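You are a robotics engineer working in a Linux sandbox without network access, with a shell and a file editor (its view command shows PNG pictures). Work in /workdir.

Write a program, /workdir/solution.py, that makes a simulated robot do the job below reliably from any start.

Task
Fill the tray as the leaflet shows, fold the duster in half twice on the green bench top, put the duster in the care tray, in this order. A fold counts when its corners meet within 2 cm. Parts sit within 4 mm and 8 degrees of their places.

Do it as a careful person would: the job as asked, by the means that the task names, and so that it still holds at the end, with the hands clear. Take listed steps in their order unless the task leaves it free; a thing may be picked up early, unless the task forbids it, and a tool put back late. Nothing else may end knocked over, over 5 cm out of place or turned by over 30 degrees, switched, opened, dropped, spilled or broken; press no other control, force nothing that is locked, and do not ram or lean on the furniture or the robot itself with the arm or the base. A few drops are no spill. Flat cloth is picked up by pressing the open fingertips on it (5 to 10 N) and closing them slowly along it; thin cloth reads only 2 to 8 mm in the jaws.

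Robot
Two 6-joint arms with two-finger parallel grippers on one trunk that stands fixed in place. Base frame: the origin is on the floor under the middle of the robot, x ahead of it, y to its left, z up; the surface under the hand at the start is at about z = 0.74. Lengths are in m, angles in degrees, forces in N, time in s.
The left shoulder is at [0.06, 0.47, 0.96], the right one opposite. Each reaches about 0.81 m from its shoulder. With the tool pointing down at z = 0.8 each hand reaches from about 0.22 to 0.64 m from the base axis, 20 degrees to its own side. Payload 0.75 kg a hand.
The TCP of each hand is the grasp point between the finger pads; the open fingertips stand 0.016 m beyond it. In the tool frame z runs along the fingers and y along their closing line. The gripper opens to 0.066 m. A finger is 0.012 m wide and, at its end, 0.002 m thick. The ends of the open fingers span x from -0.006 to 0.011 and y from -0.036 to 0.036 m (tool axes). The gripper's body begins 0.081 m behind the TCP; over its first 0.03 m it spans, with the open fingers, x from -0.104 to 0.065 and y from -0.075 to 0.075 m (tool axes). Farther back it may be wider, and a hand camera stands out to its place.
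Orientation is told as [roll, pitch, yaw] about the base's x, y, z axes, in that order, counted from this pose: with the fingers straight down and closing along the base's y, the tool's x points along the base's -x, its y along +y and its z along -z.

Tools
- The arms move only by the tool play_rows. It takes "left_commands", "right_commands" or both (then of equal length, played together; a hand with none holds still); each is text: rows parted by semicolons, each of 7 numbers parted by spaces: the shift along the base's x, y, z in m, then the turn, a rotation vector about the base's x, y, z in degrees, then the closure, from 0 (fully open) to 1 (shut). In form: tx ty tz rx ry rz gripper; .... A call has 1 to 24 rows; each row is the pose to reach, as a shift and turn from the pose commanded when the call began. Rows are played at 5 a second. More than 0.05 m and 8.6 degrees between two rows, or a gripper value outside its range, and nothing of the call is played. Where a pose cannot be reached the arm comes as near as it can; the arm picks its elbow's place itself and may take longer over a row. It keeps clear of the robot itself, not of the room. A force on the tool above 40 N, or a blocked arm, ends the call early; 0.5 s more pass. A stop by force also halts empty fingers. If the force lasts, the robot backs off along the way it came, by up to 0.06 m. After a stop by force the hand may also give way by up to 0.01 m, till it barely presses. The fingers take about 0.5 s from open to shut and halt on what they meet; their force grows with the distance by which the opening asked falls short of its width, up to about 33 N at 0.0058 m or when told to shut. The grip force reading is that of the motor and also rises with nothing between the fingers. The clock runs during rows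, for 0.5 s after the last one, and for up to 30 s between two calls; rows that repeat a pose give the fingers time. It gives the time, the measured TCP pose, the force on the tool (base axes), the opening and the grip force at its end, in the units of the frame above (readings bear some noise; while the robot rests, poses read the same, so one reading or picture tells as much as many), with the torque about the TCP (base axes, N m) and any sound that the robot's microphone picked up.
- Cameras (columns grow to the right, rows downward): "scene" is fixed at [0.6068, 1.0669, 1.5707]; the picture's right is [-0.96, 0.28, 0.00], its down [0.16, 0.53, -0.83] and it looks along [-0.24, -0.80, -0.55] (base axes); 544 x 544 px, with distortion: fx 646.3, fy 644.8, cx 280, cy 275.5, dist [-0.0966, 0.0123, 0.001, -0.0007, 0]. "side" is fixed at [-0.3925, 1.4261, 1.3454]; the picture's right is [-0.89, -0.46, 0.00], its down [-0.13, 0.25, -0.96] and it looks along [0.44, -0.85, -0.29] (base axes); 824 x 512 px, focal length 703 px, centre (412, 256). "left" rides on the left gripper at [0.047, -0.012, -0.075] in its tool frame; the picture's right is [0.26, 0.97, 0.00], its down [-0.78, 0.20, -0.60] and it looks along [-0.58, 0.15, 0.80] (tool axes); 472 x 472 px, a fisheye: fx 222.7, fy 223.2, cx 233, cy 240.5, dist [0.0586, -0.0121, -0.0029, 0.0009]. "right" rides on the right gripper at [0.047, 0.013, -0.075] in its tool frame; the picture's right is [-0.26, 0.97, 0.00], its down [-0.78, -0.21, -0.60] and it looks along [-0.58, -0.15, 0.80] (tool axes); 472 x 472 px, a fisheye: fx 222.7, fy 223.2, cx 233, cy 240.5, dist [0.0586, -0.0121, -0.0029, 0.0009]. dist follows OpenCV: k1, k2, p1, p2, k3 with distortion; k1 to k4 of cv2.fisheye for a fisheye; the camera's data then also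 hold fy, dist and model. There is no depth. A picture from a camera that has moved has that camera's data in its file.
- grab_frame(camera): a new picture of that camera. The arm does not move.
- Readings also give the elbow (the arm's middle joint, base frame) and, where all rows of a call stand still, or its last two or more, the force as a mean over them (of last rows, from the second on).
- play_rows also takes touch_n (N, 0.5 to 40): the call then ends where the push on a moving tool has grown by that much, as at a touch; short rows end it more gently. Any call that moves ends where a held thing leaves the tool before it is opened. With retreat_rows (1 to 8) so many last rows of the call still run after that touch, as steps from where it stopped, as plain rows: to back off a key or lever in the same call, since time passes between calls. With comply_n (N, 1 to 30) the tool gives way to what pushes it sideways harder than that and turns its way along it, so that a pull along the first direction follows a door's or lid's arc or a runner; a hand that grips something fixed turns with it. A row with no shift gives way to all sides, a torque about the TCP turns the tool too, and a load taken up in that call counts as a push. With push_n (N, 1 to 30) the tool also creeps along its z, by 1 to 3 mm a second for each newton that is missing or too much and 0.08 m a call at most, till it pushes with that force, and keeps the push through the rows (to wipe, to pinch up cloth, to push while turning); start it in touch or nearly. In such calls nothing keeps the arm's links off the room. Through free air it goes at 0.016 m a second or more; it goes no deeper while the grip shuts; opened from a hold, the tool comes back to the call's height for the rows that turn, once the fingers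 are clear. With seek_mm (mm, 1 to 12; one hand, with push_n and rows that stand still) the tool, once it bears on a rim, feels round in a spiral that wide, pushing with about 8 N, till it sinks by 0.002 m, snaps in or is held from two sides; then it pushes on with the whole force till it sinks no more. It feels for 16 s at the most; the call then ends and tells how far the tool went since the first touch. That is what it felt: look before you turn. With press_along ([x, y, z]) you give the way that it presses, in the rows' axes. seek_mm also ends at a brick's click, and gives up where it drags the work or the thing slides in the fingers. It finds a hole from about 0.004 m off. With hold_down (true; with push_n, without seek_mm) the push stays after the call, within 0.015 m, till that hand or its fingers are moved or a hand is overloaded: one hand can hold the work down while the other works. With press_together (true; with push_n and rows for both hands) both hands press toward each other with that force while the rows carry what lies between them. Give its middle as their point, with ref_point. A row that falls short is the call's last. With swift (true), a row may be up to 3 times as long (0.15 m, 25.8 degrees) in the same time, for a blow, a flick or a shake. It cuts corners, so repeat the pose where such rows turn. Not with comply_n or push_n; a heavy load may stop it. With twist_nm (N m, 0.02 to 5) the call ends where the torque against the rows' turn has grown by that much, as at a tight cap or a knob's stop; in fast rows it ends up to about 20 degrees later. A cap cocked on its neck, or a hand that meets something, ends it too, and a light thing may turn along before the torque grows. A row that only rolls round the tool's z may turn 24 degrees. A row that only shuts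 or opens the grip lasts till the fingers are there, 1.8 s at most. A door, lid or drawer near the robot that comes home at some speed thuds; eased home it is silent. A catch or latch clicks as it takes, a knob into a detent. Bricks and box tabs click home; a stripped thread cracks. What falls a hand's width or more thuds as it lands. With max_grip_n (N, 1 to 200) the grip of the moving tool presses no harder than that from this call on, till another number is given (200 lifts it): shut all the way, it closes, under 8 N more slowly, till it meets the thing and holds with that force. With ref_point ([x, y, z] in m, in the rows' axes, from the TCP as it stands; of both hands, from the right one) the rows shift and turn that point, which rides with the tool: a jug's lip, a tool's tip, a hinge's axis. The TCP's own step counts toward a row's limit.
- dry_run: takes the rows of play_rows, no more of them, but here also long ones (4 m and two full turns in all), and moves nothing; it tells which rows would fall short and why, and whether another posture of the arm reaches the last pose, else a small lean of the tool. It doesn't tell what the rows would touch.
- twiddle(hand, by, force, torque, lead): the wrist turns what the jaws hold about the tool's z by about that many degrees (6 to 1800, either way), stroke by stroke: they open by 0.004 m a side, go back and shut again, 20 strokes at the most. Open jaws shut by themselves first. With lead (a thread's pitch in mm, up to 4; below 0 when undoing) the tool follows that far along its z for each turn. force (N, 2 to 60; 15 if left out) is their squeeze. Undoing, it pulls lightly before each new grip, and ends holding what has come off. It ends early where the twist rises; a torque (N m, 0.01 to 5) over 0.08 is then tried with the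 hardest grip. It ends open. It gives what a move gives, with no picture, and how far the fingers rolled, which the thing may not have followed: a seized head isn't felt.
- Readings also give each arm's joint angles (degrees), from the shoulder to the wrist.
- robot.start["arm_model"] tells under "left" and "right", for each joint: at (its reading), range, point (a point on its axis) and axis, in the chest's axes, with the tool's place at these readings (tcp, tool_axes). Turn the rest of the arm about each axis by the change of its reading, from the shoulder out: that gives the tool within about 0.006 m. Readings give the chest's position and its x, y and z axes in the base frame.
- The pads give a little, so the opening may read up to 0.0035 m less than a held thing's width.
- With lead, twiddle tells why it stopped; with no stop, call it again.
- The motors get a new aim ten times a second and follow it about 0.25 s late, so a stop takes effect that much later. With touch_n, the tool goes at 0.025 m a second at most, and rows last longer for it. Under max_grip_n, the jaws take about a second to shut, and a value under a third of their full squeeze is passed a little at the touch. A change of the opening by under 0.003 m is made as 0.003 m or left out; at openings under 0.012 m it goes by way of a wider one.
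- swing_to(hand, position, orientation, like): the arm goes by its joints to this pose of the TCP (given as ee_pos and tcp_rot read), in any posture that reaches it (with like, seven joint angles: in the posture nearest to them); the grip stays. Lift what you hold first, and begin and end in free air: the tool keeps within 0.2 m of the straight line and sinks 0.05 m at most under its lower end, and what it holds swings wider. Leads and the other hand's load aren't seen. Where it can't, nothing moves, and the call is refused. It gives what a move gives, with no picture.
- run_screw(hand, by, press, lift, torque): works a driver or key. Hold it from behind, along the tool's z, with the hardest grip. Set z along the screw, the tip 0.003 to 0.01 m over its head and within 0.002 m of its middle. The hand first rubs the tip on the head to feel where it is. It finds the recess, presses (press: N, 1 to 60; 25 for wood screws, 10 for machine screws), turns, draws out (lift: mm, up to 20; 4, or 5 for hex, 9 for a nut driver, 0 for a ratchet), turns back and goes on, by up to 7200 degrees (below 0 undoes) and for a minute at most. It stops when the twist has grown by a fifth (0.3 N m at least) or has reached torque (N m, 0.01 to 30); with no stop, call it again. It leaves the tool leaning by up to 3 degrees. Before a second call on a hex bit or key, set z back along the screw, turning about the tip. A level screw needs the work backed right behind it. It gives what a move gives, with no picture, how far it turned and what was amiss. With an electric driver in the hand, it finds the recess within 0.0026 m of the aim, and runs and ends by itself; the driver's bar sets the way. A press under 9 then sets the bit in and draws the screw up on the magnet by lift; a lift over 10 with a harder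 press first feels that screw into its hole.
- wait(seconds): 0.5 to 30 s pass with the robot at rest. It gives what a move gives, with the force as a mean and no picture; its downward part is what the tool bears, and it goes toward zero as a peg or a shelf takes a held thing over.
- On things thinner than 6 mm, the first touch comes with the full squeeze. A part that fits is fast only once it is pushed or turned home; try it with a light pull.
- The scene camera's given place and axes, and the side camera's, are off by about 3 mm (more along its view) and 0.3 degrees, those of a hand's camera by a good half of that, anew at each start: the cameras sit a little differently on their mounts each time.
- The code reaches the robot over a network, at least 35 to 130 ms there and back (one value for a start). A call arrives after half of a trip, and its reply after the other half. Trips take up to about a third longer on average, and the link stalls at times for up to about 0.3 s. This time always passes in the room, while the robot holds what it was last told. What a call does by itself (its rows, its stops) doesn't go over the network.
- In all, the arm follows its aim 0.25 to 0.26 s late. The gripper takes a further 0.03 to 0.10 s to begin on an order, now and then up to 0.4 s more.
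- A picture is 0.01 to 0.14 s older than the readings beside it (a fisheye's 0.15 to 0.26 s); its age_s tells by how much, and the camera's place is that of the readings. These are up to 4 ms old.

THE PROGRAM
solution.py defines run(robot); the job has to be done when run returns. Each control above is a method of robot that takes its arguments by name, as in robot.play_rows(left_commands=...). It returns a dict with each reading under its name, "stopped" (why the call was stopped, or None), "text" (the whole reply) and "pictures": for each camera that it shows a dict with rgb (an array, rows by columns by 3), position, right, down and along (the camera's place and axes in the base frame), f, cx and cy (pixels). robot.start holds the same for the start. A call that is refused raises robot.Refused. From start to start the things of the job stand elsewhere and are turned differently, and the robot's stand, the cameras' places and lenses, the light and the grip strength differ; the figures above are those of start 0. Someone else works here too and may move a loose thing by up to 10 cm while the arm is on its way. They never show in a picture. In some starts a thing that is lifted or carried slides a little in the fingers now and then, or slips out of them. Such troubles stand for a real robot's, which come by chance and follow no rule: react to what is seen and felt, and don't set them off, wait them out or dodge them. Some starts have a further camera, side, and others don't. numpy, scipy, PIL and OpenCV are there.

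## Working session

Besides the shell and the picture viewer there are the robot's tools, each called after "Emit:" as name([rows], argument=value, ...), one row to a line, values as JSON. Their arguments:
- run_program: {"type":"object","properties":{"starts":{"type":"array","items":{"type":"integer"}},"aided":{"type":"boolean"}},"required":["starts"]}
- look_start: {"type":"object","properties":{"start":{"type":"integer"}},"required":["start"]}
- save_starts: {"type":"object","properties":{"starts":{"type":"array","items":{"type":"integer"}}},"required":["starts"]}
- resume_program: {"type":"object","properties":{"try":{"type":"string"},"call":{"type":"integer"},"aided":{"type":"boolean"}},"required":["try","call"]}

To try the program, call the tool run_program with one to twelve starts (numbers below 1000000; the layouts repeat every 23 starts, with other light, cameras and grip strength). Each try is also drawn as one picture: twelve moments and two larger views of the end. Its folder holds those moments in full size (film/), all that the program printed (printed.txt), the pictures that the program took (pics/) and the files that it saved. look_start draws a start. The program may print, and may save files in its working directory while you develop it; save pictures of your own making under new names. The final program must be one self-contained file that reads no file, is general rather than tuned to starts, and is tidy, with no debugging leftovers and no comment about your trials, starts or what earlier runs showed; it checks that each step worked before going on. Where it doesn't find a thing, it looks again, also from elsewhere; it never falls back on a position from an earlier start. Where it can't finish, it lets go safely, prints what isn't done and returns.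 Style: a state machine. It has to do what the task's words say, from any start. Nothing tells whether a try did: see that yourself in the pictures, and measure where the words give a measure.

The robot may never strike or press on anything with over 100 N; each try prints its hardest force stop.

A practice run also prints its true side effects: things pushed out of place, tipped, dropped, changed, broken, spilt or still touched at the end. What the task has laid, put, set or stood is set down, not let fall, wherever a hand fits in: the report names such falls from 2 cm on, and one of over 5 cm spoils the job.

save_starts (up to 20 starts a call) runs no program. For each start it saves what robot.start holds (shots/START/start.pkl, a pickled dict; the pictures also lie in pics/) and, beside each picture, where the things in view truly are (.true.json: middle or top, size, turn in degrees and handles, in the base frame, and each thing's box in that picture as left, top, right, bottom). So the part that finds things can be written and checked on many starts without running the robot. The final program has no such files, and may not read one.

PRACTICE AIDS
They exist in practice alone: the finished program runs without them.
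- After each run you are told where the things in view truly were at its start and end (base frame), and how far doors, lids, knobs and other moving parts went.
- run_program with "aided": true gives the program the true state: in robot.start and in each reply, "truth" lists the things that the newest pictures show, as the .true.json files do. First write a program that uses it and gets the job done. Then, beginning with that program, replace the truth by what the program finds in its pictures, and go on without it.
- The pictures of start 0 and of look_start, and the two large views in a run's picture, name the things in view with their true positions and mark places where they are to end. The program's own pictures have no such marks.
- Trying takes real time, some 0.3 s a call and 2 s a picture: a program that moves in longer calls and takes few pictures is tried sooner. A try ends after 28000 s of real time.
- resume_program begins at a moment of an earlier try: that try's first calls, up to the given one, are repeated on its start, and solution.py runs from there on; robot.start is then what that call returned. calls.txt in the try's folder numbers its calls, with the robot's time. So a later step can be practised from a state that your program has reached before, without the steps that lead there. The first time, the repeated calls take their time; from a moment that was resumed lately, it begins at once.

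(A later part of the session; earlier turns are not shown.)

```bash
cd /workdir; cat src/s5_cloth.py
```

```text
class Folding:
    """Spreads the duster, folds it and puts it into the tray.

    Limp cloth is laid flat by drawing it up over the bench's front edge; spreading and both folds make use of that."""

    # The fingertips' ways for laying the hanging duster down: x from the front edge, and height.
    # They differ by whether it was nearly flat, and by whether it is to lie beyond the hands.
    LAYS = {(False, False): [(-0.03, 0.33), (-0.03, 0.215), (0.08, 0.195), (0.2, 0.09), (0.27, 0.03), (0.305, 0.008)],
            (False, True): [(0.34, 0.32), (0.345, 0.29), (0.3, 0.25), (0.22, 0.175), (0.14, 0.085), (0.09, 0.03), (0.065, 0.008)],
            (True, False): [(-0.03, 0.33), (-0.03, 0.17), (0.07, 0.16), (0.18, 0.08), (0.245, 0.025), (0.275, 0.008)],
            (True, True): [(0.34, 0.32), (0.345, 0.265), (0.24, 0.195), (0.16, 0.12), (0.09, 0.04), (0.06, 0.008)]}
    FOLDS = [((0.014, 0.014), (15, 15), 0.008), ((0.022, 0.016), (24, 37), 0.003)]   # each hand's inset and lean; the fingers' pace
    STOWING = [(-0.2, 0.07), (-0.13, 0.07), (-0.06, 0.06), (0.01, 0.04), (0.056, 0.02), (0.073, 0.008)]   # way past the berth, and height

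    def __init__(self, body, site):
        self.body, self.site, self.hands = body, site, Handling(body)
        self.left, self.right = body.arms
        self.outline = self.spot = None
        self.edges = []           # sightings of the bench's front edge
        self.plan = None          # what the next state is to work on
        self.held = []            # where the hands let go of the duster after the last hang
        self.smoothed = self.hangs = self.reviews = 0
        self.flats = 0            # how often it has lain nearly square since the last fold; small flaws then pass
        self.folds = 0
        self.facing = 0.0         # the heading of the last crease's side
        self.gape = 0.0           # how far apart the corners seem to be after the second fold
        self.random = np.random.default_rng(0)

    @property
    def front(self):
        """The x of the bench's front edge."""
        return float(np.median(self.edges))

    @property
    def place(self):
        """The middle of the spot where the duster is spread."""
        tray = apply(self.site.tray.frame, np.array([[1, 1, 0], [-1, 1, 0]]) * np.r_[TRAY.HALF, 0])
        return at((self.front + 0.03 + SIDE / 2, max(0.0, tray[:, 1].max() + SIDE / 2 + 0.05)))

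    @property
    def berth(self):
        """The middle of the duster's place in the tray."""
        return apply(self.site.tray.frame, [(TRAY.INSERT_FROM + TRAY.WALL - TRAY.HALF[0]) / 2, 0, 0])

    @property
    def tolerance(self):
        """The most by which the corners may seem to be apart. Flaws hide inside the stack, so it is strict while there is time to fold again."""
        return np.interp(PATIENCE - self.body.clock, [500, 600, 1500, 2500], [0.04, 0.02, 0.019, 0.015])

    @property
    def nearly_flat(self):
        return self.outline.area > 0.6 * SIDE ** 2

    def both(self):
        return zip(self.body.arms, (1, -1))

    @staticmethod
    def leaning(arm, pos, yaw, least=0):
        """The fingertips at pos, leaning away from the shoulder as far as the reach asks."""
        poses = [over(pos, yaw, lean, arm.azimuth(pos)) for lean in range(least, 81, 2)]
        return next((hand for hand in poses if arm.stretch(hand) < arm.LONGEST - 0.005), poses[-1])

    @staticmethod
    def level(arm, pos, closing, least=0):
        """A pose with both fingertips on the bench at pos and the closing line near a heading; None if out of reach."""
        azimuth = arm.azimuth(pos)
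        side = wrap(closing - 90 - azimuth, 180)
        for share in (1, 0.8, 0.6, 0.4, 0.2, 0):
            for lean in range(least, int(25 + 20 * (1 - share * abs(side) / 90)), 2):
                hand = over(pos, azimuth + share * side, lean)
                x, y, _ = apply(hand, [0, 0, -0.2])
                if arm.reaches(hand) and arm.reaches(shifted(hand, UP * 0.06)) and (x > 0.19 or abs(y) > 0.3):
                    return hand
        return None

    def find_front(self):
        """Has both hands look down on the bench's front edge."""
        for x, yaw in ((0.3, 10), (0.35, 40), (0.27, -20), (0.4, 0)):
            self.body.go({arm: [raised(arm.pose, 0.15), (tool(at((x, 0.17 * side), 0.2), -yaw * side), FULL_OPEN)] for arm, side in self.both()}, rest=2)
            self.edges += [x for arm in self.body.arms for x in [self.body.picture(arm).find_bench_edge()] if x is not None]
            if len(self.edges) > 1:
                return
        raise Setback("the bench's edge was not found")

    def look(self):
        """Looks the duster over from above with both hands, till its whole outline is known."""
        body, pictures, spot = self.body, [], self.spot
        if spot is None:
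            seen = self.site.CELLS[self.site.yellow]
            spot = np.median(seen, axis=0) if len(seen) else (0.45, 0.1)
        for attempt, yaw in enumerate((80, 50, 85, 20, 80)):
            middle = at((np.clip(spot[0], 0.32, 0.52), np.clip(spot[1], -0.3, 0.3)), 0.26)
            body.go({arm: [raised(arm.pose, 0.12), (self.leaning(arm, middle + [0, 0.12 * side, 0], -yaw * side, 16), FULL_OPEN)]
                     for arm, side in self.both()}, rest=2)
            pictures += [body.picture(arm) for arm in body.arms]
            self.outline = outline = Outline(pictures)
            if not outline.found:
                spot = (0.42, 0.25 * (-1) ** attempt)
            elif len(outline.unseen):
                spot = (outline.middle + outline.unseen.mean(axis=0)) / 2
            else:
                break
        if not outline.found:
            raise Setback("the duster was not found on the bench")
        self.spot = outline.middle
        return outline

    def spread(self):
        """Looks how the duster lies and chooses the next step to get it flat."""
        if not self.edges:
            self.find_front()
        self.folds = 0
        outline = self.look()
        askew = wrap(heading(outline.corners[1] - outline.corners[0]), 90)
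        if outline.area > 0.9 * SIDE ** 2 and outline.stray < 0.02 and abs(askew) < 25 and dist(outline.middle, self.place) < 0.07:
            flaws = [0.281 - outline.sides.min(), outline.stray - 0.012, np.ptp(outline.diagonals) - 0.006, 0.402 - outline.diagonals.min()]
            self.flats += 1
            if max(flaws) < min(self.flats - 1, 7) * 0.001:
                return State.FOLD
            if outline.sides.min() > (0.255, 0.274, 0.278, 1)[self.smoothed]:
                return State.SMOOTH
        self.smoothed, self.hangs = 0, self.hangs + 1
        tips = [tip for tip in outline.tips() if tip.pos[0] > self.front - 0.005]
        return (self.hangs < 7 and self.choose_pair(tips)) or self.choose_tip(tips)

    def choose_pair(self, tips):
        """Plans to hang the duster by the two tips that are most likely neighbouring corners, and not by the same two again."""
        chance = {tip: (tip.odds + 0.08) * self.random.uniform(0.7, 1) for tip in tips}
        again = {tip: any(dist(tip.pos, spot) < 0.08 for spot in self.held) for tip in tips}
        flat, across = self.nearly_flat, 0.5 if self.outline.area < 0.4 * SIDE ** 2 else 0
        pairs = [(chance[a] * chance[b] * np.interp(dist(a.pos, b.pos) / SIDE, [0.45, 0.85, 1.05, 1.15], [0, 1, 1, across])
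                  * (0.03 if again[a] and again[b] else 1), a, b) for a in tips for b in tips if 20 < heading(a.pos - b.pos) < 160]
        for worth, a, b in sorted(pairs, key=lambda pair: -pair[0]):
            for lean in (0, 12, 24) if worth > (0.002 if flat else 0.015) else ():
                pinches = {self.left: self.corner_pinch(self.left, a, b, lean), self.right: self.corner_pinch(self.right, b, a, lean)}
                if all(pinches.values()) and not clash(*(hand for hand, _ in pinches.values())):
                    whole = self.outline.bow(a, b) < 0.015 and 0.9 < dist(a.pos, b.pos) / SIDE < 1.05
                    beyond = np.cross(self.outline.middle - b.pos, unit(a.pos - b.pos))[2] > 0.04
                    self.plan = pinches, SIDE - 0.02 if flat else SIDE - 0.075 if whole else 0.32, beyond
                    return State.HANG
        return None

    def corner_pinch(self, arm, tip, other, lean):
        """The pose for a pinch at a tip, and the turn that leaves it untwisted on the way to the other; None if out of reach.

        A crumpled duster opens best if held right at its edge. On a nearly flat one the ridge is to run toward
        the other hand: it then hangs without a hem, and flaps fall open."""
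        half = np.sign(wrap(tip.inward - heading(other.pos - tip.pos))) * min(tip.angles[1] / 2, 45)
        edge, flank = tip.inward - half, tip.inward + half
        closing, across = (flank, edge) if self.nearly_flat else (edge, flank)
        spot = tip.pos + (0.029 * along(closing) + 0.0115 * along(across) if abs(half) > 32 else 0.028 * along(tip.inward))
        hand = self.level(arm, spot, closing if abs(half) > 32 else tip.inward, lean)
        return None if hand is None or spot[0] < self.front + 0.012 else (hand, wrap(-90 * np.sign(arm.shoulder[1]) - edge))

    def choose_tip(self, tips):
        """Plans to drag the duster by one tip."""
        singles = [((tip.odds + 0.05) * self.random.uniform(0.6, 1) * (tilt(hand) - 80), arm, hand) for arm in self.body.arms for tip in tips
                   for hand in [self.level(arm, tip.pos + 0.026 * along(tip.inward), tip.inward)] if hand is not None]
        if not singles:
            raise Setback("the duster is out of reach")
        self.plan = max(singles, key=lambda single: single[0])[1:]
        return State.DRAG

    def take(self, hands, opening, push=Handling.PUSH):
        for arm in self.body.arms:
            if arm not in hands:
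                self.body.park(arm)
        self.body.go({arm: [raised(arm.pose, 0.12), (shifted(hand, UP * 0.09), opening)] for arm, hand in hands.items()})
        self.hands.pinch(hands, opening, push)

    def draw_out(self, arm):
        """Lets the duster hang from one hand and lays it along the bench."""
        self.spot, self.held, self.hangs, side = self.place, [], 0, np.sign(arm.shoulder[1])
        course = [(-0.13, 0.42), (-0.13, 0.42), (-0.13, 0.38), (-0.06, 0.23), (0.05, 0.09), (0.16 + 0.04 * side, 0.02)]
        spots = [at(self.spot + [-0.03, side * y, 0], height) for y, height in course]
        first = fingertips(arm) + UP * np.clip(BENCH_Z + 0.3 - arm.pos[2], 0, 0.2)
        self.body.move({arm: [self.leaning(arm, first, heading(arm.pose[:3, 1]) - 90)]
                        + [self.leaning(arm, spot, arm.azimuth(spot)) for spot in spots]}, step=0.03, rest=1)
        self.hands.release([arm])

    def drag(self):
        arm, hand = self.plan
        self.take({arm: hand}, 0.04, 9)
        self.draw_out(arm)
        return State.SPREAD

    def hang(self):
        """Lets the duster hang from both hands, stretches it, and lays it down on the side of the hands where it lay."""
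        (pinches, most, beyond), arms = self.plan, self.body.arms
        self.held = [pinches[arm][0][:3, 3] for arm in arms]
        self.take({arm: pinches[arm][0] for arm in arms}, 0.042, 10 if self.nearly_flat else 8)
        self.spot = self.place
        across = fingertips(self.left) - fingertips(self.right)
        start, span, turned = fingertips(self.right) + across / 2, dist(across[:2], 0), wrap(90 - heading(across))
        first = {arm: arm.azimuth(arm.pos) + wrap(heading(arm.pose[:3, 1]) - 90 - arm.azimuth(arm.pos)) for arm in arms}
        last = {arm: side * np.clip(side * (first[arm] + pinches[arm][1]), -92, 15) for arm, side in self.both()}

        def paths(course):
            for lean in (0, 12, 24, 36):
                ways = {arm: [self.leaning(arm, middle + side * span / 2 * along(90 - turned * (1 - share)), first[arm] + share * (last[arm] - first[arm]), lean)
                              for middle, share in course] for arm, side in self.both()}
                if not any(map(clash, *ways.values())):
                    break
            return ways

        span = min(span, most)
        top = at((self.front + (0.2 if beyond else 0.08), self.spot[1]), 0.33)
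        self.hands.carry(paths([(start + UP * 0.12, 0)] + [(at(start, 0.26) * (1 - s) + top * s, s) for s in (0.25, 0.5, 0.75, 1)]), step=0.03)
        span = self.hands.stretch(most, 15 if self.nearly_flat and self.hangs > 4 else 7)
        self.spot = self.spot + [0, max(0, span - 0.26) / 2, 0]
        lay = paths([(at((self.front + x, self.spot[1]), height), 1) for x, height in self.LAYS[self.nearly_flat, beyond]])
        flat = {arm: self.level(arm, apply(lay[arm][-1], FINGERTIPS[:3, 3]), last[arm] + 90) for arm in arms}
        flat = {arm: lay[arm][-1] if hand is None or dist(offset(hand, lay[arm][-1])[3:], 0) > 45 else hand for arm, hand in flat.items()}
        self.hands.carry(lay if clash(*flat.values()) else {arm: lay[arm][:-1] + [flat[arm]] for arm in arms}, step=0.025)
        self.held = [fingertips(arm) for arm in arms]
        self.hands.level(arms, 6)
        outward = {arm: np.array([-1 if beyond else 1, side, 0]) for arm, side in self.both()}
        closing = {arm: unit(arm.pose[:3, 1] * [1, 1, 0]) for arm in arms}
        self.hands.stroke(arms, 0.05, 6, {arm: 0.022 * closing[arm] * np.sign(closing[arm] @ outward[arm]) for arm in arms})
        self.hands.lift(arms, 0.06)
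        return State.SPREAD

    def smooth(self):
        """Draws out a short side or the shorter diagonal, since only a true square folds with its corners together."""
        outline, self.smoothed = self.outline, self.smoothed + 1
        ends = outline.points[outline.diagonals.argmin()::2]
        lack = min(max(0.413, outline.diagonals.mean() + 0.002), outline.diagonals.max() + 0.004 * (np.ptp(outline.diagonals) < 0.006)) - outline.diagonals.min()
        if 0.29 - outline.sides.min() > max(lack, 0.008):
            ends, lack = np.roll(outline.points, -outline.sides.argmin(), axis=0)[:2], 0.29 - outline.sides.min()
        spots = [end + 0.03 * unit(outline.middle - end) for end in ends]
        spots = min(spots, spots[::-1], key=lambda pair: max(dist(arm.shoulder, spot) for arm, spot in zip(self.body.arms, pair)))
        options = [{arm: self.leaning(arm, spot, arm.azimuth(spot), lean) for arm, spot in zip(self.body.arms, spots)} for lean in (10, 25, 40)]
        self.hands.draw_apart(next((hands for hands in options if not clash(*hands.values())), options[-1]), min(lack, 0.03))
        return State.SPREAD

    def slide(self):
        """Turns the folded duster and takes it to its place."""
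        middle = self.outline.middle
        arm = self.left if middle[1] > (-0.03 if self.folds == 1 else 0.06) else self.right
        self.body.park(self.body.other(arm))
        self.spot, self.facing = self.place + [0.01 if self.folds == 1 else -0.04, 0, 0], self.facing + self.plan
        self.hands.slide(arm, middle, self.spot, self.plan)
        return State.REVIEW

    def abreast(self, span, leans, course):
        """Paths for the hands side by side, facing each other. The course gives x from the front edge, height and most pitch."""
        def hand(arm, side, lean, x, height, most):
            spot = at((self.front + x, self.place[1] + side * span / 2), height)
            poses = [pose(spot, turn([0, pitch, 0])) @ over(np.zeros(3), -90 * side, lean) for pitch in range(most, -1, -5)]
            return next((frame for frame in poses if arm.bends_to(frame)), poses[-1])

        return {arm: [hand(arm, side, lean, *point) for point in course] for (arm, side), lean in zip(self.both(), leans)}

    def fold(self):
        """Lifts the duster by its middle line, so that the halves hang together, and lays both the same way."""
        body, hands, arms = self.body, self.hands, self.body.arms
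        insets, leans, pace = self.FOLDS[self.folds]
        sides = {arm: self.outline.side(90 * side) for arm, side in self.both()}
        body.go({arm: [over((a + b) / 2 + UP * 0.13, heading(b - a) + 90, lean - 5)] for (arm, (a, b)), lean in zip(sides.items(), leans)}, rest=2)
        close = {arm: Outline([body.picture(arm)]) for arm in arms}
        frames = [close[arm].measure(*sides[arm]) if close[arm].found else None for arm in arms]
        if any(frame is None for frame in frames):
            raise Setback("the duster no longer lies as it did")
        if self.folds:
            frames[1] = frames[0] @ pose([0, apply(inverse(frames[0]), frames[1][:3, 3])[1], 0], turn(UP * 180))
        hands.pinch({arm: over(apply(frame, [0, inset, 0]), heading(frame[:3, 1]), lean)
                     for arm, frame, inset, lean in zip(arms, frames, insets, leans)}, FULL_OPEN, pace=pace, neat=True)
        span = dist(fingertips(self.left), fingertips(self.right))
        hands.carry({arm: [shifted(arm.pose, UP * 0.12)] for arm in arms})
        hands.carry(self.abreast(span, leans, [(0.08, 0.16, 0)]), step=0.025)
        span = hands.stretch(span if self.folds else SIDE - sum(insets) + 0.004)
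        course = [(-0.03, 0.16, 10), (-0.03, 0.075, 15), (0.03, 0.07, 25), (0.09, 0.05, 35), (0.145, 0.02, 35), (0.17, 0.008, 35), (0.18, 0.003, 35)]
        hands.carry(self.abreast(span, leans, course), step=0.018)
        hands.release(arms, 0.022, np.array([1.3, 0, 0]))
        self.folds, self.facing, self.spot = self.folds + 1, 0.0, at((self.front + 0.13, self.place[1]))
        self.held = []
        self.smoothed = self.hangs = self.reviews = self.flats = 0
        return State.REVIEW

    def peel(self):
        """Takes the top layer of a badly folded duster by its open corner and shakes the folds out."""
        start, end = self.outline.side(self.facing + 180)
        corner = start if self.folds == 2 else max(start, end, key=lambda point: point[1])
        inward = heading(self.outline.middle - corner)
        self.folds, hand = 0, self.level(self.left, corner + 0.03 * along(inward), inward)
        if hand is not None:
            self.take({self.left: hand}, 0.036, 9)
            self.draw_out(self.left)
        return State.SPREAD

    def review(self):
        """Looks whether the last fold is good, and what comes next."""
        outline, self.reviews = self.look(), self.reviews + 1
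        misfit = outline.misfit(SIDE / self.folds, SIDE / 2)
        if misfit > 0.06:
            return State.SPREAD
        if self.reviews > 5 or (self.folds == 1 and misfit > (0.0165 if self.reviews == 1 else 0.022)):
            return State.PEEL
        start, end = outline.side(self.facing)
        self.facing = heading(end - start) - 90
        if self.folds == 2:
            self.gape = outline.gape(self.facing)
            if self.gape > self.tolerance + 0.003 * (self.reviews > 1):
                return State.PEEL
        wanted, leeway = (-90, 18) if self.folds == 1 else (heading(self.berth - outline.middle) + 45, 12)
        self.plan = np.clip(wrap(wanted - self.facing), -105, 105)
        if abs(self.plan) > leeway or dist(outline.middle, self.place) > 0.08:
            return State.SLIDE
        return State.FOLD if self.folds == 1 else State.STOW

    def stow(self):
        """Takes the folded duster by its closed corner, which ties all layers, and draws it into the tray.

        It goes along its diagonal: drawn askew, the layers would slide on each other."""
        body, site, arm = self.body, self.site, self.right
        body.park(self.left)
        site.view_tray()
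        corner = self.outline.side(self.facing)[0]
        inward = unit(self.outline.middle - corner)
        yaw = heading(inward) - 90
        body.travel(arm, over(corner + 0.028 * inward + UP * 0.14, yaw, 10))
        close = Outline([body.picture(arm)])
        if not close.found or np.linalg.norm(close.ring - corner[:2], axis=1).min() > 0.02 or dist(close.middle, self.outline.middle) > 0.03:
            raise Setback("the duster no longer lies as it did")
        self.take({arm: over(corner + 0.028 * inward, yaw, 15)}, 0.05)
        way = unit(self.berth - self.outline.middle)
        course = [over(self.berth + way * past + UP * height, heading(way) + 90, 15) for past, height in self.STOWING]
        site.stowed, self.facing = True, heading(way) + 45
        self.hands.carry({arm: [over(fingertips(arm) + UP * 0.02 + way * 0.02, yaw, 15)] + course}, step=0.018)
        self.hands.release([arm], 0.024)
        return State.CONFIRM

    def confirm(self):
        """Looks whether the duster lies in the tray, still folded."""
        site = self.site
        self.body.park(self.left)
        self.outline = outline = Outline([site.view_tray(-0.06, yaw) for yaw in (20, -15)], TRAY.FLOOR)
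        if not outline.found or site.from_tray(outline.ring).min() > 0:
            site.stowed = False
            return State.REVIEW if self.folds else State.SPREAD
        x, y = ((outline.ring - site.tray.pos[:2]) @ site.tray.frame[:2, :2]).T
        inside = x.max() < TRAY.INSERT_FROM + 0.03 and x.min() > -TRAY.HALF[0] - 0.005 and np.abs(y).max() < TRAY.HALF[1] + 0.005
        folded = self.folds == 2 and outline.misfit(SIDE / 2, SIDE / 2) < 0.035 and outline.gape(self.facing) < self.tolerance + 0.008
        return State.INSPECT if inside and folded else State.UNPACK

    def unpack(self):
        """Takes a duster that came to lie badly out of the tray again."""
        arm, site, cells = self.right, self.site, self.outline.GRID[self.outline.mask > 0]
        wanted = apply(site.tray.frame, [-0.06, 0.02, 0])
        spot = cells[np.linalg.norm(cells - wanted, axis=1).argmin()]
        spot = at(spot + 0.02 * unit(self.outline.middle - spot), TRAY.FLOOR)
        self.folds = 0
        self.take({arm: self.leaning(arm, spot, arm.azimuth(spot))}, 0.04)
        self.draw_out(arm)
        site.stowed = False
        return State.SPREAD

    def recover(self):
        """After a setback: lays down what the hands have lifted, clears them, and starts from a new look."""
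        body = self.body
        holding = [arm for arm in body.arms if self.hands.holds(arm) and arm.aim_width == 0]
        if any(fingertips(arm)[2] > BENCH_Z + 0.05 or fingertips(arm)[0] < self.front + 0.02 for arm in holding):
            ahead = max(0.0, self.front + 0.1 - min(fingertips(arm)[0] for arm in body.arms))
            body.move({arm: [raised(arm.pose, 0.16), shifted(raised(arm.pose, 0.16), [ahead, 0, 0])] for arm in body.arms}, step=0.03)
            body.grip({body.other(holding[0]): FULL_OPEN}, rest=2)
            body.park(body.other(holding[0]))
            self.folds = 0
            self.draw_out(holding[0])
        elif holding:
            body.shift({arm: [UP * (BENCH_Z + 0.012 - fingertips(arm)[2])] * 2 for arm in holding})
        body.grip({arm: FULL_OPEN for arm in body.arms}, rest=2)
        body.move({arm: [raised(arm.pose, 0.15)] for arm in body.arms}, step=0.025)
        for arm in body.arms:
            body.unwind(arm)
        return State.CONFIRM if self.site.stowed else State.REVIEW if self.folds else State.SPREAD
```

```bash
cd /workdir; cat src/s9_main.py; cat src/s2_body.py
```

```text
# ---------------------------------------------------------------- the state machine

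class Job:
    """Each state is a method of its name that does one step, checks it, and gives the next state."""

    SETBACKS = 12                 # the most that may happen without any headway

    def __init__(self, robot):
        self.body = Body(robot)
        self.site = Site(self.body)
        self.filling, self.folding = Filling(self.body, self.site), Folding(self.body, self.site)
        self.handlers = {state: getattr(worker, state.name.lower()) for state in State for worker in (self.filling, self.folding)
                         if hasattr(worker, state.name.lower())}

    def run(self):
        state, setbacks = State.SURVEY, 0
        while state is not State.DONE and setbacks < self.SETBACKS and self.body.clock < PATIENCE:
            try:
                last, state = state, self.handlers[state]()
                setbacks *= last not in (State.CHECK, State.HANG, State.FOLD)
            except (Setback, ValueError, LookupError, cv2.error) as setback:
                print(f"{state.name.lower()}: {str(setback)[:100]}")
                setbacks += 1
                state = State.REGROUP if hasattr(self.filling, state.name.lower()) else State.RECOVER
        self.finish(state is State.DONE)

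    def finish(self, done):
        """Lets go of what is held, takes the hands clear, and tells how far the job got."""
        body, site, folding = self.body, self.site, self.folding
        steps = [] if done else [self.filling.leave] if site.steps else [folding.recover]
        for step in steps + [lambda arm=arm: body.park(arm) for arm in body.arms]:
            try:
                step()
            except Setback as setback:
                print(f"finish: {str(setback)[:100]}")
        undone = [f"the {TRAY.POCKETS[step][0].name} is not in its pocket" for step in site.steps]
        undone += ["the duster is not folded twice"] * (folding.folds < 2) + ["the duster is not in the tray"] * (not site.stowed)
        undone += ["the duster's corners do not meet"] * int(folding.folds == 2 and folding.gape > 0.02)
        print("Done." if done and not undone else "Not done: " + ("; ".join(undone) or "the last checks did not pass") + ".")


def run(robot):
    Job(robot).run()


# ---------------------------------------------------------------- pictures

def sample(image, pixels):
    if not pixels.size:
        return np.zeros(pixels.shape[:-1] + image.shape[2:], image.dtype)
    flat = np.asarray(pixels, np.float32).reshape(len(pixels), -1, 2)
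    return cv2.remap(image, flat, None, cv2.INTER_LINEAR).reshape(pixels.shape[:-1] + image.shape[2:])


class Fit:
    """A thing's pose as a picture shows it. root and rest are the picture's evidence: |root @ step - rest| is least."""

    def __init__(self, shape, frame, root, rest, found, share):
        self.shape, self.frame, self.root, self.rest, self.found, self.share = shape, frame, root, rest, found, share
        self.rate = 0.0

    @property
    def pos(self):
        return self.frame[:3, 3]

    def good(self, share=0.55, found=20):
        return self.share >= share and self.found >= found


class Picture:
    """A fisheye picture of a hand camera. Its frame has x to the right, y down and z along the view."""

    def __init__(self, shot, arm):
        self.rgb = shot["rgb"].astype(np.float32)
        self.focal = np.array([shot["f"], shot["fy"]])
        self.middle = np.array([shot["cx"], shot["cy"]])
        self.bend = np.array(shot["dist"], float)
        axes = Rotation.from_matrix(np.array([shot["right"], shot["down"], shot["along"]]).T).as_matrix()
        self.mount = shifted(inverse(arm.reading) @ pose(shot["position"], axes), arm.camera_shift)
        self.arm, self.reading, self.joints, self.width = arm, arm.reading, arm.joints, arm.width
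        self.place(arm.pose)
        self.tones = self.colour_tones()
        self.maps = {}
        self.open = np.zeros(self.rgb.shape[:2], np.uint8)
        cv2.circle(self.open, tuple(self.middle.astype(int)), int(1.15 * self.focal[0]), 1, -1)
        self.open[int(0.88 * len(self.open)):] = self.open[:3] = self.open[:, :3] = self.open[:, -3:] = 0
        self.whole = self.open.copy()
        fingers = Fingers(self.width)
        for points in fingers.both(fingers.WEDGE) + fingers.both(fingers.KNUCKLE):
            self.hide(apply(self.hand, points))
        self.clear = self.open.copy()

    def colour_tones(self):
        logs = np.log(cv2.GaussianBlur(self.rgb, (0, 0), 0.8) + 8)
        tones = np.dstack([logs[..., 0] - logs[..., 1], logs[..., 2] - logs[..., 1], logs[..., 1]])
        few = tones[::4, ::4].reshape(-1, 3)
        green = few[(few[:, 0] < -0.1) & (few[:, 1] < 0.03) & (few[:, 1] > -0.35) & (few[:, 2] > 4.2)]
        if len(green) > 1500 or (self.arm.bench_tone is None and len(green)):
            self.arm.bench_tone = np.r_[np.median(green[:, :2], axis=0), np.percentile(green[:, 2], 70)].astype(np.float32)
        doubt = np.interp(logs[..., :2].max(axis=2), np.log([252, 260]), [0.1, 0.16]).astype(np.float32)
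        return np.dstack([tones if self.arm.bench_tone is None else tones - self.arm.bench_tone, doubt])

    def like(self, colour):
        if colour not in self.maps:
            self.maps[colour] = likeness(self.tones, colour)
        return self.maps[colour]

    def place(self, hand):
        """Takes the picture as made with the TCP at this pose."""
        self.hand = hand
        self.frame = hand @ self.mount
        self.pos = self.frame[:3, 3]

    def stretch(self, angle):
        return np.polyval(np.r_[self.bend[::-1], 1.0], angle * angle)

    def pixels(self, points):
        q = (np.asarray(points) - self.pos) @ self.frame[:3, :3]
        side = np.hypot(q[..., 0], q[..., 1]) + 1e-12
        angle = np.minimum(np.arctan2(side, q[..., 2]), 1.6)
        return q[..., :2] * (angle * self.stretch(angle) / side)[..., None] * self.focal + self.middle

    def rays(self, pixels):
        m = (np.asarray(pixels, float) - self.middle) / self.focal
        angle = radius = np.linalg.norm(m, axis=-1) + 1e-12
        for _ in range(5):
            angle = radius / self.stretch(angle)
        q = np.concatenate([m * (np.sin(angle) / radius)[..., None], np.cos(angle)[..., None]], axis=-1)
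        return q @ self.frame[:3, :3].T

    def ground(self, pixels, height=0.0):
        """Where these pixels' rays are so high above the bench."""
        rays = self.rays(pixels)
        return self.pos + rays * ((BENCH_Z + height - self.pos[2]) / np.minimum(rays[..., 2], -0.05))[..., None]

    def hide(self, points):
        """Leaves out of account what the convex hull of these points covers."""
        way = unit(points - self.pos)
        view = unit(way.mean(axis=0))
        side = unit(np.cross(view, self.frame[:3, 0] + [0, 0, 0.1]))
        flat = way @ np.array([side, np.cross(view, side)]).T / np.maximum(way @ view, 0.05)[:, None]
        hull = points[cv2.convexHull(flat.astype(np.float32), returnPoints=False)[:, 0]]
        outline = hull[:, None] + (np.roll(hull, -1, axis=0) - hull)[:, None] * np.linspace(0, 1, 8)[:, None]
        outline = [self.pixels(outline.reshape(-1, 3)).round().astype(np.int32)]
        cv2.fillPoly(self.open, outline, 0)
        cv2.polylines(self.open, outline, True, 0, 5)

    def sees(self, points):
        return sample(self.open, self.pixels(np.atleast_2d(points))) > 0

    def match(self, edges, reach, mask):
        """Looks for each edge within reach (px) of where it should be: its pixel, its normal and whether it is there."""
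        pixels = self.pixels(edges.points)
        tangent = unit(self.pixels(edges.points + 1e-4 * edges.tangents) - pixels)
        normal = tangent[:, ::-1] * [1, -1]
        normal *= np.sign(((self.pixels(edges.points + 1e-4 * edges.across) - pixels) * normal).sum(1))[:, None]
        steps = np.arange(-reach - 3.5, reach + 3.6, 0.5)
        line = pixels[:, None] + steps[:, None] * normal[:, None]
        profile = sum(sample(self.rgb, line + side * tangent[:, None]) for side in (-1, 0, 1)) / 3
        change = np.linalg.norm(profile[:, 7:-3] - profile[:, 3:-7], axis=2)
        tones, clear, steps = sample(self.tones, line), sample(mask, line) > 0, steps[5:-5]
        before, after = tones[:, :-10], tones[:, 10:]
        known = (edges.after != ANY)[:, None]
        fitting = likeness(before, edges.before[:, None]) * np.where(
            known, likeness(after, edges.after[:, None]), 1 - 0.8 * likeness(after, edges.before[:, None]))
        peak = (change >= np.roll(change, 1, axis=1)) & (change >= np.roll(change, -1, axis=1))
        score = np.minimum(change, 20 + 0.2 * change) * (0.15 + fitting) * peak * clear[:, 5:-5] * np.exp(-0.5 * (steps / reach) ** 2)
        best = score[:, 2:-2].argmax(axis=1) + 2
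        rows, near = np.arange(len(best))[:, None], best[:, None] + np.arange(-2, 3)
        weight = change[rows, near] - change[rows, near].min(axis=1, keepdims=True) + 1e-6
        shift = (weight * steps[near]).sum(axis=1) / weight.sum(axis=1)
        return pixels + shift[:, None] * normal, normal, score[rows[:, 0], best] > 3.5

    def fit(self, shape, guess, spread, reaches=(4, 3, 2), mask=None):
        """Lays the shape's edges on the picture's. spread: how far off the guess may be, in its own axes."""
        mask = self.open if mask is None else mask
        frame, spread = guess, np.array(spread, float)
        prior = np.kron(np.eye(2), guess[:3, :3].T) / spread[:, None]
        for reach in reaches:
            edges = shape.edges(apply(inverse(frame), self.pos))
            edges = edges.only(sample(mask, self.pixels(apply(frame, edges.points))) > 0)
            if len(edges.points) < 10:
                break
            targets, normals, there = self.match(edges.moved(frame), reach, mask)
            if there.sum() < 8:
                break
            own, targets, normals = edges.points[there], targets[there], normals[there]
            for _ in range(3):
                points = apply(frame, own)
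                moved = self.pixels(points + 1e-5 * np.vstack([np.zeros(3), np.eye(3)])[:, None])
                miss = ((targets - moved[0]) * normals).sum(axis=1)
                slope = ((moved[1:] - moved[0]) * normals).sum(axis=2).T / 1e-5
                slope = np.hstack([slope, np.radians(np.cross(points - frame[:3, 3], slope))])
                weight = 1 / np.sqrt(1 + (3 * miss / reach) ** 2) / (0.12 * np.sqrt(len(miss)))
                step = np.linalg.lstsq(np.vstack([slope * weight[:, None], prior]),
                                       np.r_[miss * weight, prior @ offset(frame, guess)], rcond=None)[0]
                frame, miss = nudged(frame, step), miss - slope @ step
        else:
            basis, root = np.linalg.qr(slope * weight[:, None])
            found = int((np.abs(miss) < 1.0).sum())
            return Fit(shape, frame, root, basis.T @ (miss * weight), found, found / len(there))
        return Fit(shape, guess, np.zeros((6, 6)), np.zeros(6), 0, 0.0)

    def camera_shift(self):
        """How far the camera sits off its stated place, as the open fingers show it; None if they don't."""
        fit = self.fit(Fingers(self.width), self.hand, [0.003] * 3 + [0.01] * 3, (10, 6, 3, 2), self.whole)
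        return self.arm.camera_shift - apply(inverse(self.hand), fit.pos) if fit.good(0.75) else None

    def rate(self, shape, frame, shifts, margin, ground="bench"):
        """How well the colours on both sides of its edges suit the shape at each of these shifts."""
        edges = shape.edges(apply(inverse(frame), self.pos)).moved(frame)
        edges = edges.only(slice(None, None, len(edges.points) // 60 + 1))
        across = unit(np.cross(edges.tangents, edges.points - self.pos))
        across *= margin * np.sign((across * edges.across).sum(axis=1))[:, None]
        first, second = (self.pixels(edges.points + side * across + shifts[:, None]) for side in (-1, 1))
        before, after = sample(self.tones, first), sample(self.tones, second)
        beyond = np.maximum(likeness(after, COLOUR[ground]) * (shape is not BENCH), 0.5 - 0.5 * likeness(after, edges.before))
        suits = likeness(before, edges.before) * np.where(edges.after == ANY, beyond, likeness(after, edges.after))
        clear = (sample(self.open, first) > 0) & (sample(self.open, second) > 0)
        return (suits * clear).sum(axis=1) / (0.75 * clear.sum(axis=1) + 0.25 * len(across))

    def fit_part(self, part, guess, slack, ground="bench"):
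        fit = self.fit(part, guess, slack)
        fit.rate = self.rate(part, fit.frame, np.zeros((1, 3)), max(0.0015, 2 * dist(fit.pos, self.pos) / self.focal[0]), ground)[0]
        return fit

    def search(self, part, stances, where, slack, ground="bench"):
        """All parts of a kind that the picture shows, best first.

        stances: the poses to try, at x = y = 0; where: tells for points on the bench whether to look there."""
        rows, columns = np.nonzero(((self.like(part.key_colour) > 0.4) & (self.open > 0))[::2, ::2])
        candidates = []
        for stance in stances:
            key = apply(stance, UP * part.key_height)
            seeds = self.ground(np.c_[columns, rows] * 2, key[2] - BENCH_Z)[:, :2] - key[:2]
            seeds = seeds[where(seeds)]
            tiles = np.floor(seeds / 0.05)
            for tile in np.unique(tiles, axis=0):
                some = seeds[(tiles == tile).all(axis=1)]
                low, high = some.min(axis=0) - 0.008, some.max(axis=0) + 0.008
                frame = shifted(stance, np.r_[(low + high) / 2, 0])
                margin = max(0.002, 2 * dist(frame[:3, 3], self.pos) / self.focal[0])
                grid = np.stack(np.meshgrid(*(np.arange(-h, h, margin) for h in (high - low) / 2), [0.0]), axis=-1).reshape(-1, 3)
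                rates = self.rate(part, frame, grid, margin, ground)
                candidates.append((rates.max(), shifted(frame, grid[rates.argmax()])))
        fits = []
        for rate, frame in sorted(candidates, key=lambda c: -c[0])[:8]:
            middle = apply(frame, UP * part.height / 2)
            if rate > 0.7 * part.least and all(dist(middle, apply(f.frame, UP * part.height / 2)) > 1.8 * part.radius for f in fits):
                fit = self.fit_part(part, frame, slack, ground)
                if fit.good(0.45) and fit.rate > part.least:
                    fits.append(fit)
        return sorted(fits, key=lambda f: -f.rate * f.share)

    def scan(self, shape, frames, reach, step):
        """The best rated pose of a large shape, among these frames shifted by up to reach in x and y."""
        grid = np.stack(np.meshgrid(*(np.arange(-r, r + 1e-6, step) for r in reach), [0.0]), axis=-1).reshape(-1, 3)
        rates = np.array([self.rate(shape, frame, grid, step) for frame in frames])
        which, where = np.unravel_index(rates.argmax(), rates.shape)
        return shifted(frames[which], grid[where])

    def fit_tray(self, guess):
        """The tray, if it is at the guess or was only pushed a little."""
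        fit = self.fit(TRAY, guess, [0.005, 0.005, 0.0015, 0.5, 0.5, 2], (8, 5, 3, 2))
        if not fit.good(0.75, 35):
            rough = self.scan(TRAY, [nudged(guess, np.r_[np.zeros(5), yaw]) for yaw in (-3, 0, 3)], (0.024, 0.024), 0.003)
            fit = self.fit(TRAY, rough, [0.005, 0.005, 0.003, 1, 1, 2], (8, 5, 3, 2))
        return fit if fit.good(0.7, 35) else None

    def find_tray(self):
        rows, columns = np.nonzero(((self.like(COLOUR["wood"]) > 0.5) & (self.open > 0))[::4, ::4])
        spots = self.ground(np.c_[columns, rows] * 4, 0.01)
        spots = spots[(spots[:, 0] > 0.25) & (spots[:, 0] < 0.62) & (np.abs(spots[:, 1] - self.pos[1]) < 0.4)]
        if len(spots) < 60:
            return None
        frames = [pose(at(np.median(spots, axis=0)), turn(UP * yaw)) for yaw in range(-24, 25, 6)]
        rough = self.scan(TRAY, frames, (0.14, 0.14), 0.014)
        rough = self.scan(TRAY, [nudged(rough, np.r_[np.zeros(5), yaw]) for yaw in (-4, -2, 0, 2, 4)], (0.018, 0.018), 0.006)
        fit = self.fit(TRAY, rough, [0.01, 0.01, 0.01, 4, 4, 3], (10, 8, 6, 4, 3, 2))
        return fit if fit.good(0.6, 50) else None

    def find_bench_edge(self):
        """The x of the bench's front edge, abreast of the camera; None if it doesn't show."""
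        frames = [pose(at((0.25, self.pos[1])), turn(UP * yaw)) for yaw in range(-12, 13, 2)]
        fit = self.fit(BENCH, self.scan(BENCH, frames, (0.12, 0), 0.005), [0.01, 1e-4, 1e-4, 0.01, 0.01, 3], (6, 4, 2))
        return fit.pos[0] if fit.good(0.6, 30) else None


# ---------------------------------------------------------------- calibration

class Mark:
    """A thing at rest on the bench."""

    def __init__(self, shape, frame):
        self.shape = shape
        self.frame = pose(at(frame[:3, 3]), turn(UP * heading(frame[:3, 0])))
        self.first = self.frame
        self.quality = 0.0

    @property
    def pos(self):
        return self.frame[:3, 3]


class Atlas:
    """Fits the arms' models and the things' places together, so that all pictures of resting things agree."""

    JITTER = np.array([0.0007] * 3 + [0.15] * 3)     # what the arms' models leave unexplained
    GATE = 30

    def __init__(self, arms):
        self.arms = arms
        self.terms = len(Arm.SPREAD)
        self.marks, self.views = [], []
        self.doubt = np.diag(np.tile(Arm.SPREAD, 2) ** 2)

    def hand(self, view):
        correction, slope = view["arm"].correction(view["joints"])
        return correction @ view["reading"], slope

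    def evidence(self, view, sightings):
        """For each sighting: its misses, and their slopes by all unknowns and by the hand's pose."""
        hand, by_terms = self.hand(view)
        camera = hand @ view["mount"]
        first = self.terms * self.arms.index(view["arm"])
        for mark, seen, root, rest in sightings:
            seen, root = camera @ seen, root @ np.kron(np.eye(2), camera[:3, :3].T)
            by_hand = -root.copy()
            by_hand[:, 3:] -= root[:, :3] @ np.radians(np.cross(np.eye(3), seen[:3, 3] - hand[:3, 3])).T
            slope = np.zeros((6, len(self.doubt)))
            slope[:, first:first + self.terms] = by_hand @ by_terms
            place = 2 * self.terms + 3 * self.marks.index(mark)
            slope[:, place:place + 3] = root[:, [0, 1, 5]]
            yield root @ offset(seen, mark.frame) - rest, slope, by_hand * self.JITTER

    def solve(self, rounds):
        for _ in range(rounds):
            loose = [[0.1, 0.1, 0.01 if isinstance(mark.shape, Round) else 10] for mark in self.marks]
            spread = np.concatenate([Arm.SPREAD] * 2 + loose)
            state = np.concatenate([arm.errors for arm in self.arms] + [offset(m.first, m.frame)[[0, 1, 5]] for m in self.marks])
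            normal, pull = np.diag(1 / spread ** 2), -state / spread ** 2
            for view in self.views:
                if view["sightings"]:
                    miss, slope, jitter = (np.concatenate(c) for c in zip(*self.evidence(view, view["sightings"])))
                    weight = np.linalg.inv(np.diag(np.repeat(view["distrust"], 6)) + jitter @ jitter.T)
                    normal, pull = normal + slope.T @ weight @ slope, pull - slope.T @ weight @ miss
                    view["last"] = miss, slope, weight
            self.doubt = np.linalg.inv(normal)
            step = self.doubt @ pull
            for view in self.views:
                if view["sightings"]:
                    miss, slope, weight = view["last"]
                    left = (weight @ (miss + slope @ step)).reshape(-1, 6) * np.array(view["distrust"])[:, None]
                    view["distrust"] = list(1 + (left ** 2).sum(axis=1) / 6)
            for i, arm in enumerate(self.arms):
                arm.errors = arm.errors + step[i * self.terms:(i + 1) * self.terms]
            for mark, (x, y, yaw) in zip(self.marks, step[2 * self.terms:].reshape(-1, 3)):
                mark.frame = nudged(mark.frame, np.array([x, y, 0, 0, 0, yaw]))

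    def surprise(self, view, sighting):
        miss, slope, jitter = next(self.evidence(view, [sighting]))
        return miss @ np.linalg.solve(np.eye(6) + jitter @ jitter.T + slope @ self.doubt @ slope.T, miss)

    def add(self, picture, fits, known):
        """Takes in a picture's fits and gives the mark of each: one of the known ones, or a new one.

        The picture and the fits are moved to where the models now put them."""
        view = dict(arm=picture.arm, joints=picture.joints, reading=picture.reading, mount=picture.mount, sightings=[], distrust=[])
        self.views.append(view)
        to_camera, axes = inverse(picture.frame), np.kron(np.eye(2), picture.frame[:3, :3])
        marks = {}
        for batch in ([f for f in fits if f.shape is not STICK], [f for f in fits if f.shape is STICK]):
            for fit in batch:
                seen = (to_camera @ fit.frame, fit.root @ axes, fit.rest)
                rated = [(self.surprise(view, (m, *seen)), m) for m in known if m.shape is fit.shape and m not in marks.values()]
                surprise, mark = min(rated, key=lambda r: r[0], default=(np.inf, None))
                if surprise > self.GATE:
                    mark = Mark(fit.shape, self.hand(view)[0] @ picture.mount @ seen[0])
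                    self.marks.append(mark)
                    self.doubt = np.pad(self.doubt, (0, 3))
                mark.quality, marks[fit] = max(mark.quality, fit.rate * fit.share), mark
                view["sightings"].append((mark, *seen))
                view["distrust"].append(1.0)
            if batch:
                self.solve(3 if len(self.views) < 12 else 1)
        picture.place(self.hand(view)[0])
        for fit in fits:
            fit.frame = picture.frame @ to_camera @ fit.frame
        return [marks[fit] for fit in fits]


# ---------------------------------------------------------------- motion

class Body:
    """Moves both arms. All poses are true ones, as far as the arms' models know them."""

    def __init__(self, robot):
        self.robot, self.clock = robot, 0.0
        self.left, self.right = Arm("left", robot.start), Arm("right", robot.start)
        self.arms = (self.left, self.right)

    def call(self, control, **arguments):
        try:
            reply = getattr(self.robot, control)(**arguments)
        except self.robot.Refused as refusal:
            raise Setback(f"{control} was refused: {refusal}")
        if "left_ee_pos" in reply:
            self.clock = reply["clock"]
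            for arm in self.arms:
                arm.read(reply)
        return reply

    def picture(self, arm):
        return Picture(self.call("grab_frame", camera=arm.side)["pictures"][arm.side], arm)

    def play(self, paths, step=0.048, swing=8.3, rest=0, **options):
        """Takes each arm through its (read pose, opening) pairs, all in step; tells why they ended early, if they did."""
        legs = {arm: [(arm.reading, arm.aim_width)] + [(arm.eased(frame), width) for frame, width in path] for arm, path in paths.items()}
        rows = {arm: [] for arm in paths}
        for i in range(len(next(iter(paths.values())))):
            steps = {arm: offset(legs[arm][i][0], legs[arm][i + 1][0]) for arm in paths}
            count = int(max(max(dist(s[:3], 0) / step, dist(s[3:], 0) / swing) for s in steps.values())) + 1
            for arm in paths:
                (frame, width), last_width = legs[arm][i], legs[arm][i + 1][1]
                rows[arm] += [(nudged(frame, share * steps[arm]), width + share * (last_width - width)) for share in np.arange(1, count + 1) / count]
        return self.send({arm: steps + steps[-1:] * rest for arm, steps in rows.items()}, options)

    def send(self, rows, options):
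        """Plays the rows in as many calls as it takes. A row that the arm just fails to reach is passed over."""
        origin = {arm: arm.reading for arm in rows}
        for first in range(0, len(next(iter(rows.values()))), 24):
            commands = {}
            for arm, steps in rows.items():
                steps = steps[first:first + 24]
                numbers = [np.r_[offset(origin[arm], frame), np.clip(1 - width / FULL_OPEN, 0, 1)] for frame, width in steps]
                commands[arm.side + "_commands"] = ";".join(" ".join(f"{x:.5f}" for x in row) for row in numbers)
                origin[arm], arm.aim_width = steps[-1]
            reply = self.call("play_rows", **commands, **options)
            short = "; ".join(f"{key}: {why}" for key, why in reply.items() if "out of reach" in key)
            misses = np.array(re.findall(r"row (\d+):.*?short by ([\d.]+) m and ([\d.]+) degrees", short), float)
            if len(misses) and not reply["stopped"] and (misses[:, 1:] < [0.015, 2]).all():
                return self.play({arm: steps[first + int(misses[:, 0].max()):] for arm, steps in rows.items()}, **options)
            if reply["stopped"] or short:
                return reply["stopped"] or short
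        return None

    def move(self, paths, step=0.04, swing=8.0, **options):
        """Takes each arm through its waypoints. A waypoint is a pose, or a pose and an opening."""
        legs = {arm: [] for arm in paths}
        for arm, waypoints in paths.items():
            joints, width = arm.joints, arm.aim_width
            for waypoint in waypoints:
                target, width = waypoint if isinstance(waypoint, tuple) else (waypoint, width)
                frame, joints = arm.as_read(target, joints)
                legs[arm].append((frame, width))
        return self.play(legs, step, swing, **options)

    def go(self, paths, **options):
        """A move that has to come to its end."""
        stop = self.move(paths, **options)
        if stop:
            raise Setback(stop)

    def shift(self, steps, **options):
        """Plays steps as they are, counted from the present command."""
        return self.play({arm: [(nudged(arm.reading, np.r_[step, 0, 0, 0][:6]), arm.aim_width) for step in rows]
                          for arm, rows in steps.items()}, **options)

    def grip(self, widths, rest=1, **options):
        return self.play({arm: [(arm.reading, width)] * (1 + rest) for arm, width in widths.items()}, **options)

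    def travel(self, arm, target, width=FULL_OPEN, level=0.145):
        """Takes an empty hand up, across and down."""
        self.go({arm: [raised(arm.pose, level), (raised(target, level), width), target]}, rest=1)

    def park(self, arm):
        """Takes a hand out of the other one's way."""
        side = np.sign(arm.shoulder[1])
        place = tool(at((0.33, 0.47 * side), 0.24))
        if dist(arm.pos, place[:3, 3]) > 0.05:
            self.travel(arm, place)

    def unwind(self, arm):
        """Lifts an empty hand, and brings an arm whose wrist has turned over or is at its end back into its usual posture."""
        self.move({arm: [raised(arm.pose, 0.17), (raised(arm.pose, 0.17), FULL_OPEN)]}, step=0.025, rest=1)
        if arm.joints[4] < 5 or abs(arm.joints[3]) > 110 or not arm.bends_to(raised(arm.pose, 0.17)):
            for _ in range(3):
                self.shift({arm: [raised(arm.pose, 0.17)[:3, 3] - arm.pos]})
            outward = arm.azimuth(arm.pos)
            spot = at(arm.shoulder + 0.4 * along(outward), 0.25)
            self.call("swing_to", hand=arm.side, position=spot.tolist(), orientation=[0, 0, outward], like=arm.posture)

    def other(self, arm):
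        return self.left if arm is self.right else self.right

    def can_reach(self, arm, target):
        step = offset(arm.reading, arm.as_read(target, arm.joints)[0])
        row = " ".join(f"{x:.5f}" for x in np.r_[step, 1 - arm.aim_width / FULL_OPEN])
        return "every row is in reach" in self.call("dry_run", **{arm.side + "_commands": row})

    def come_down(self, arm, target, within=0.0008, tries=6):
        """Comes to the target from above, and again till it is hit.

        Friction leaves the same rest each time if every joint comes from the same side."""
        out = along(arm.azimuth(arm.pos))
        aside = np.r_[0.006 * out + 0.006 * np.cross(UP, out), -2.5 * out + 3 * UP]
        for attempt in range(tries):
            miss = offset(arm.pose, target)
            if attempt and dist(miss[:2], 0) < within + 0.0001 * attempt and abs(miss[2]) < 0.0025:
                break
            miss = offset(arm.reading, arm.as_read(target, arm.joints)[0]) * (0.8 if attempt > 1 else 1)
            course = [(0.6, 0.024), (1, 0.036), (1, 0.036), (0.6, 0.03), (0.25, 0.024), (0, 0.018), (0, 0.012), (0, 0.008), (0, 0.004), (0, 0)]
            first = max(1, int(np.ceil(max(dist(miss[:3], 0) / 0.02, dist(miss[3:], 0) / 4))))
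            rows = [np.r_[0, 0, rise, 0, 0, 0] + aside * share + miss for share, rise in course]
            stop = self.shift({arm: [rows[0] * (i + 1) / first for i in range(first)] + rows[1:]})
            if stop:
                raise Setback(stop)
```

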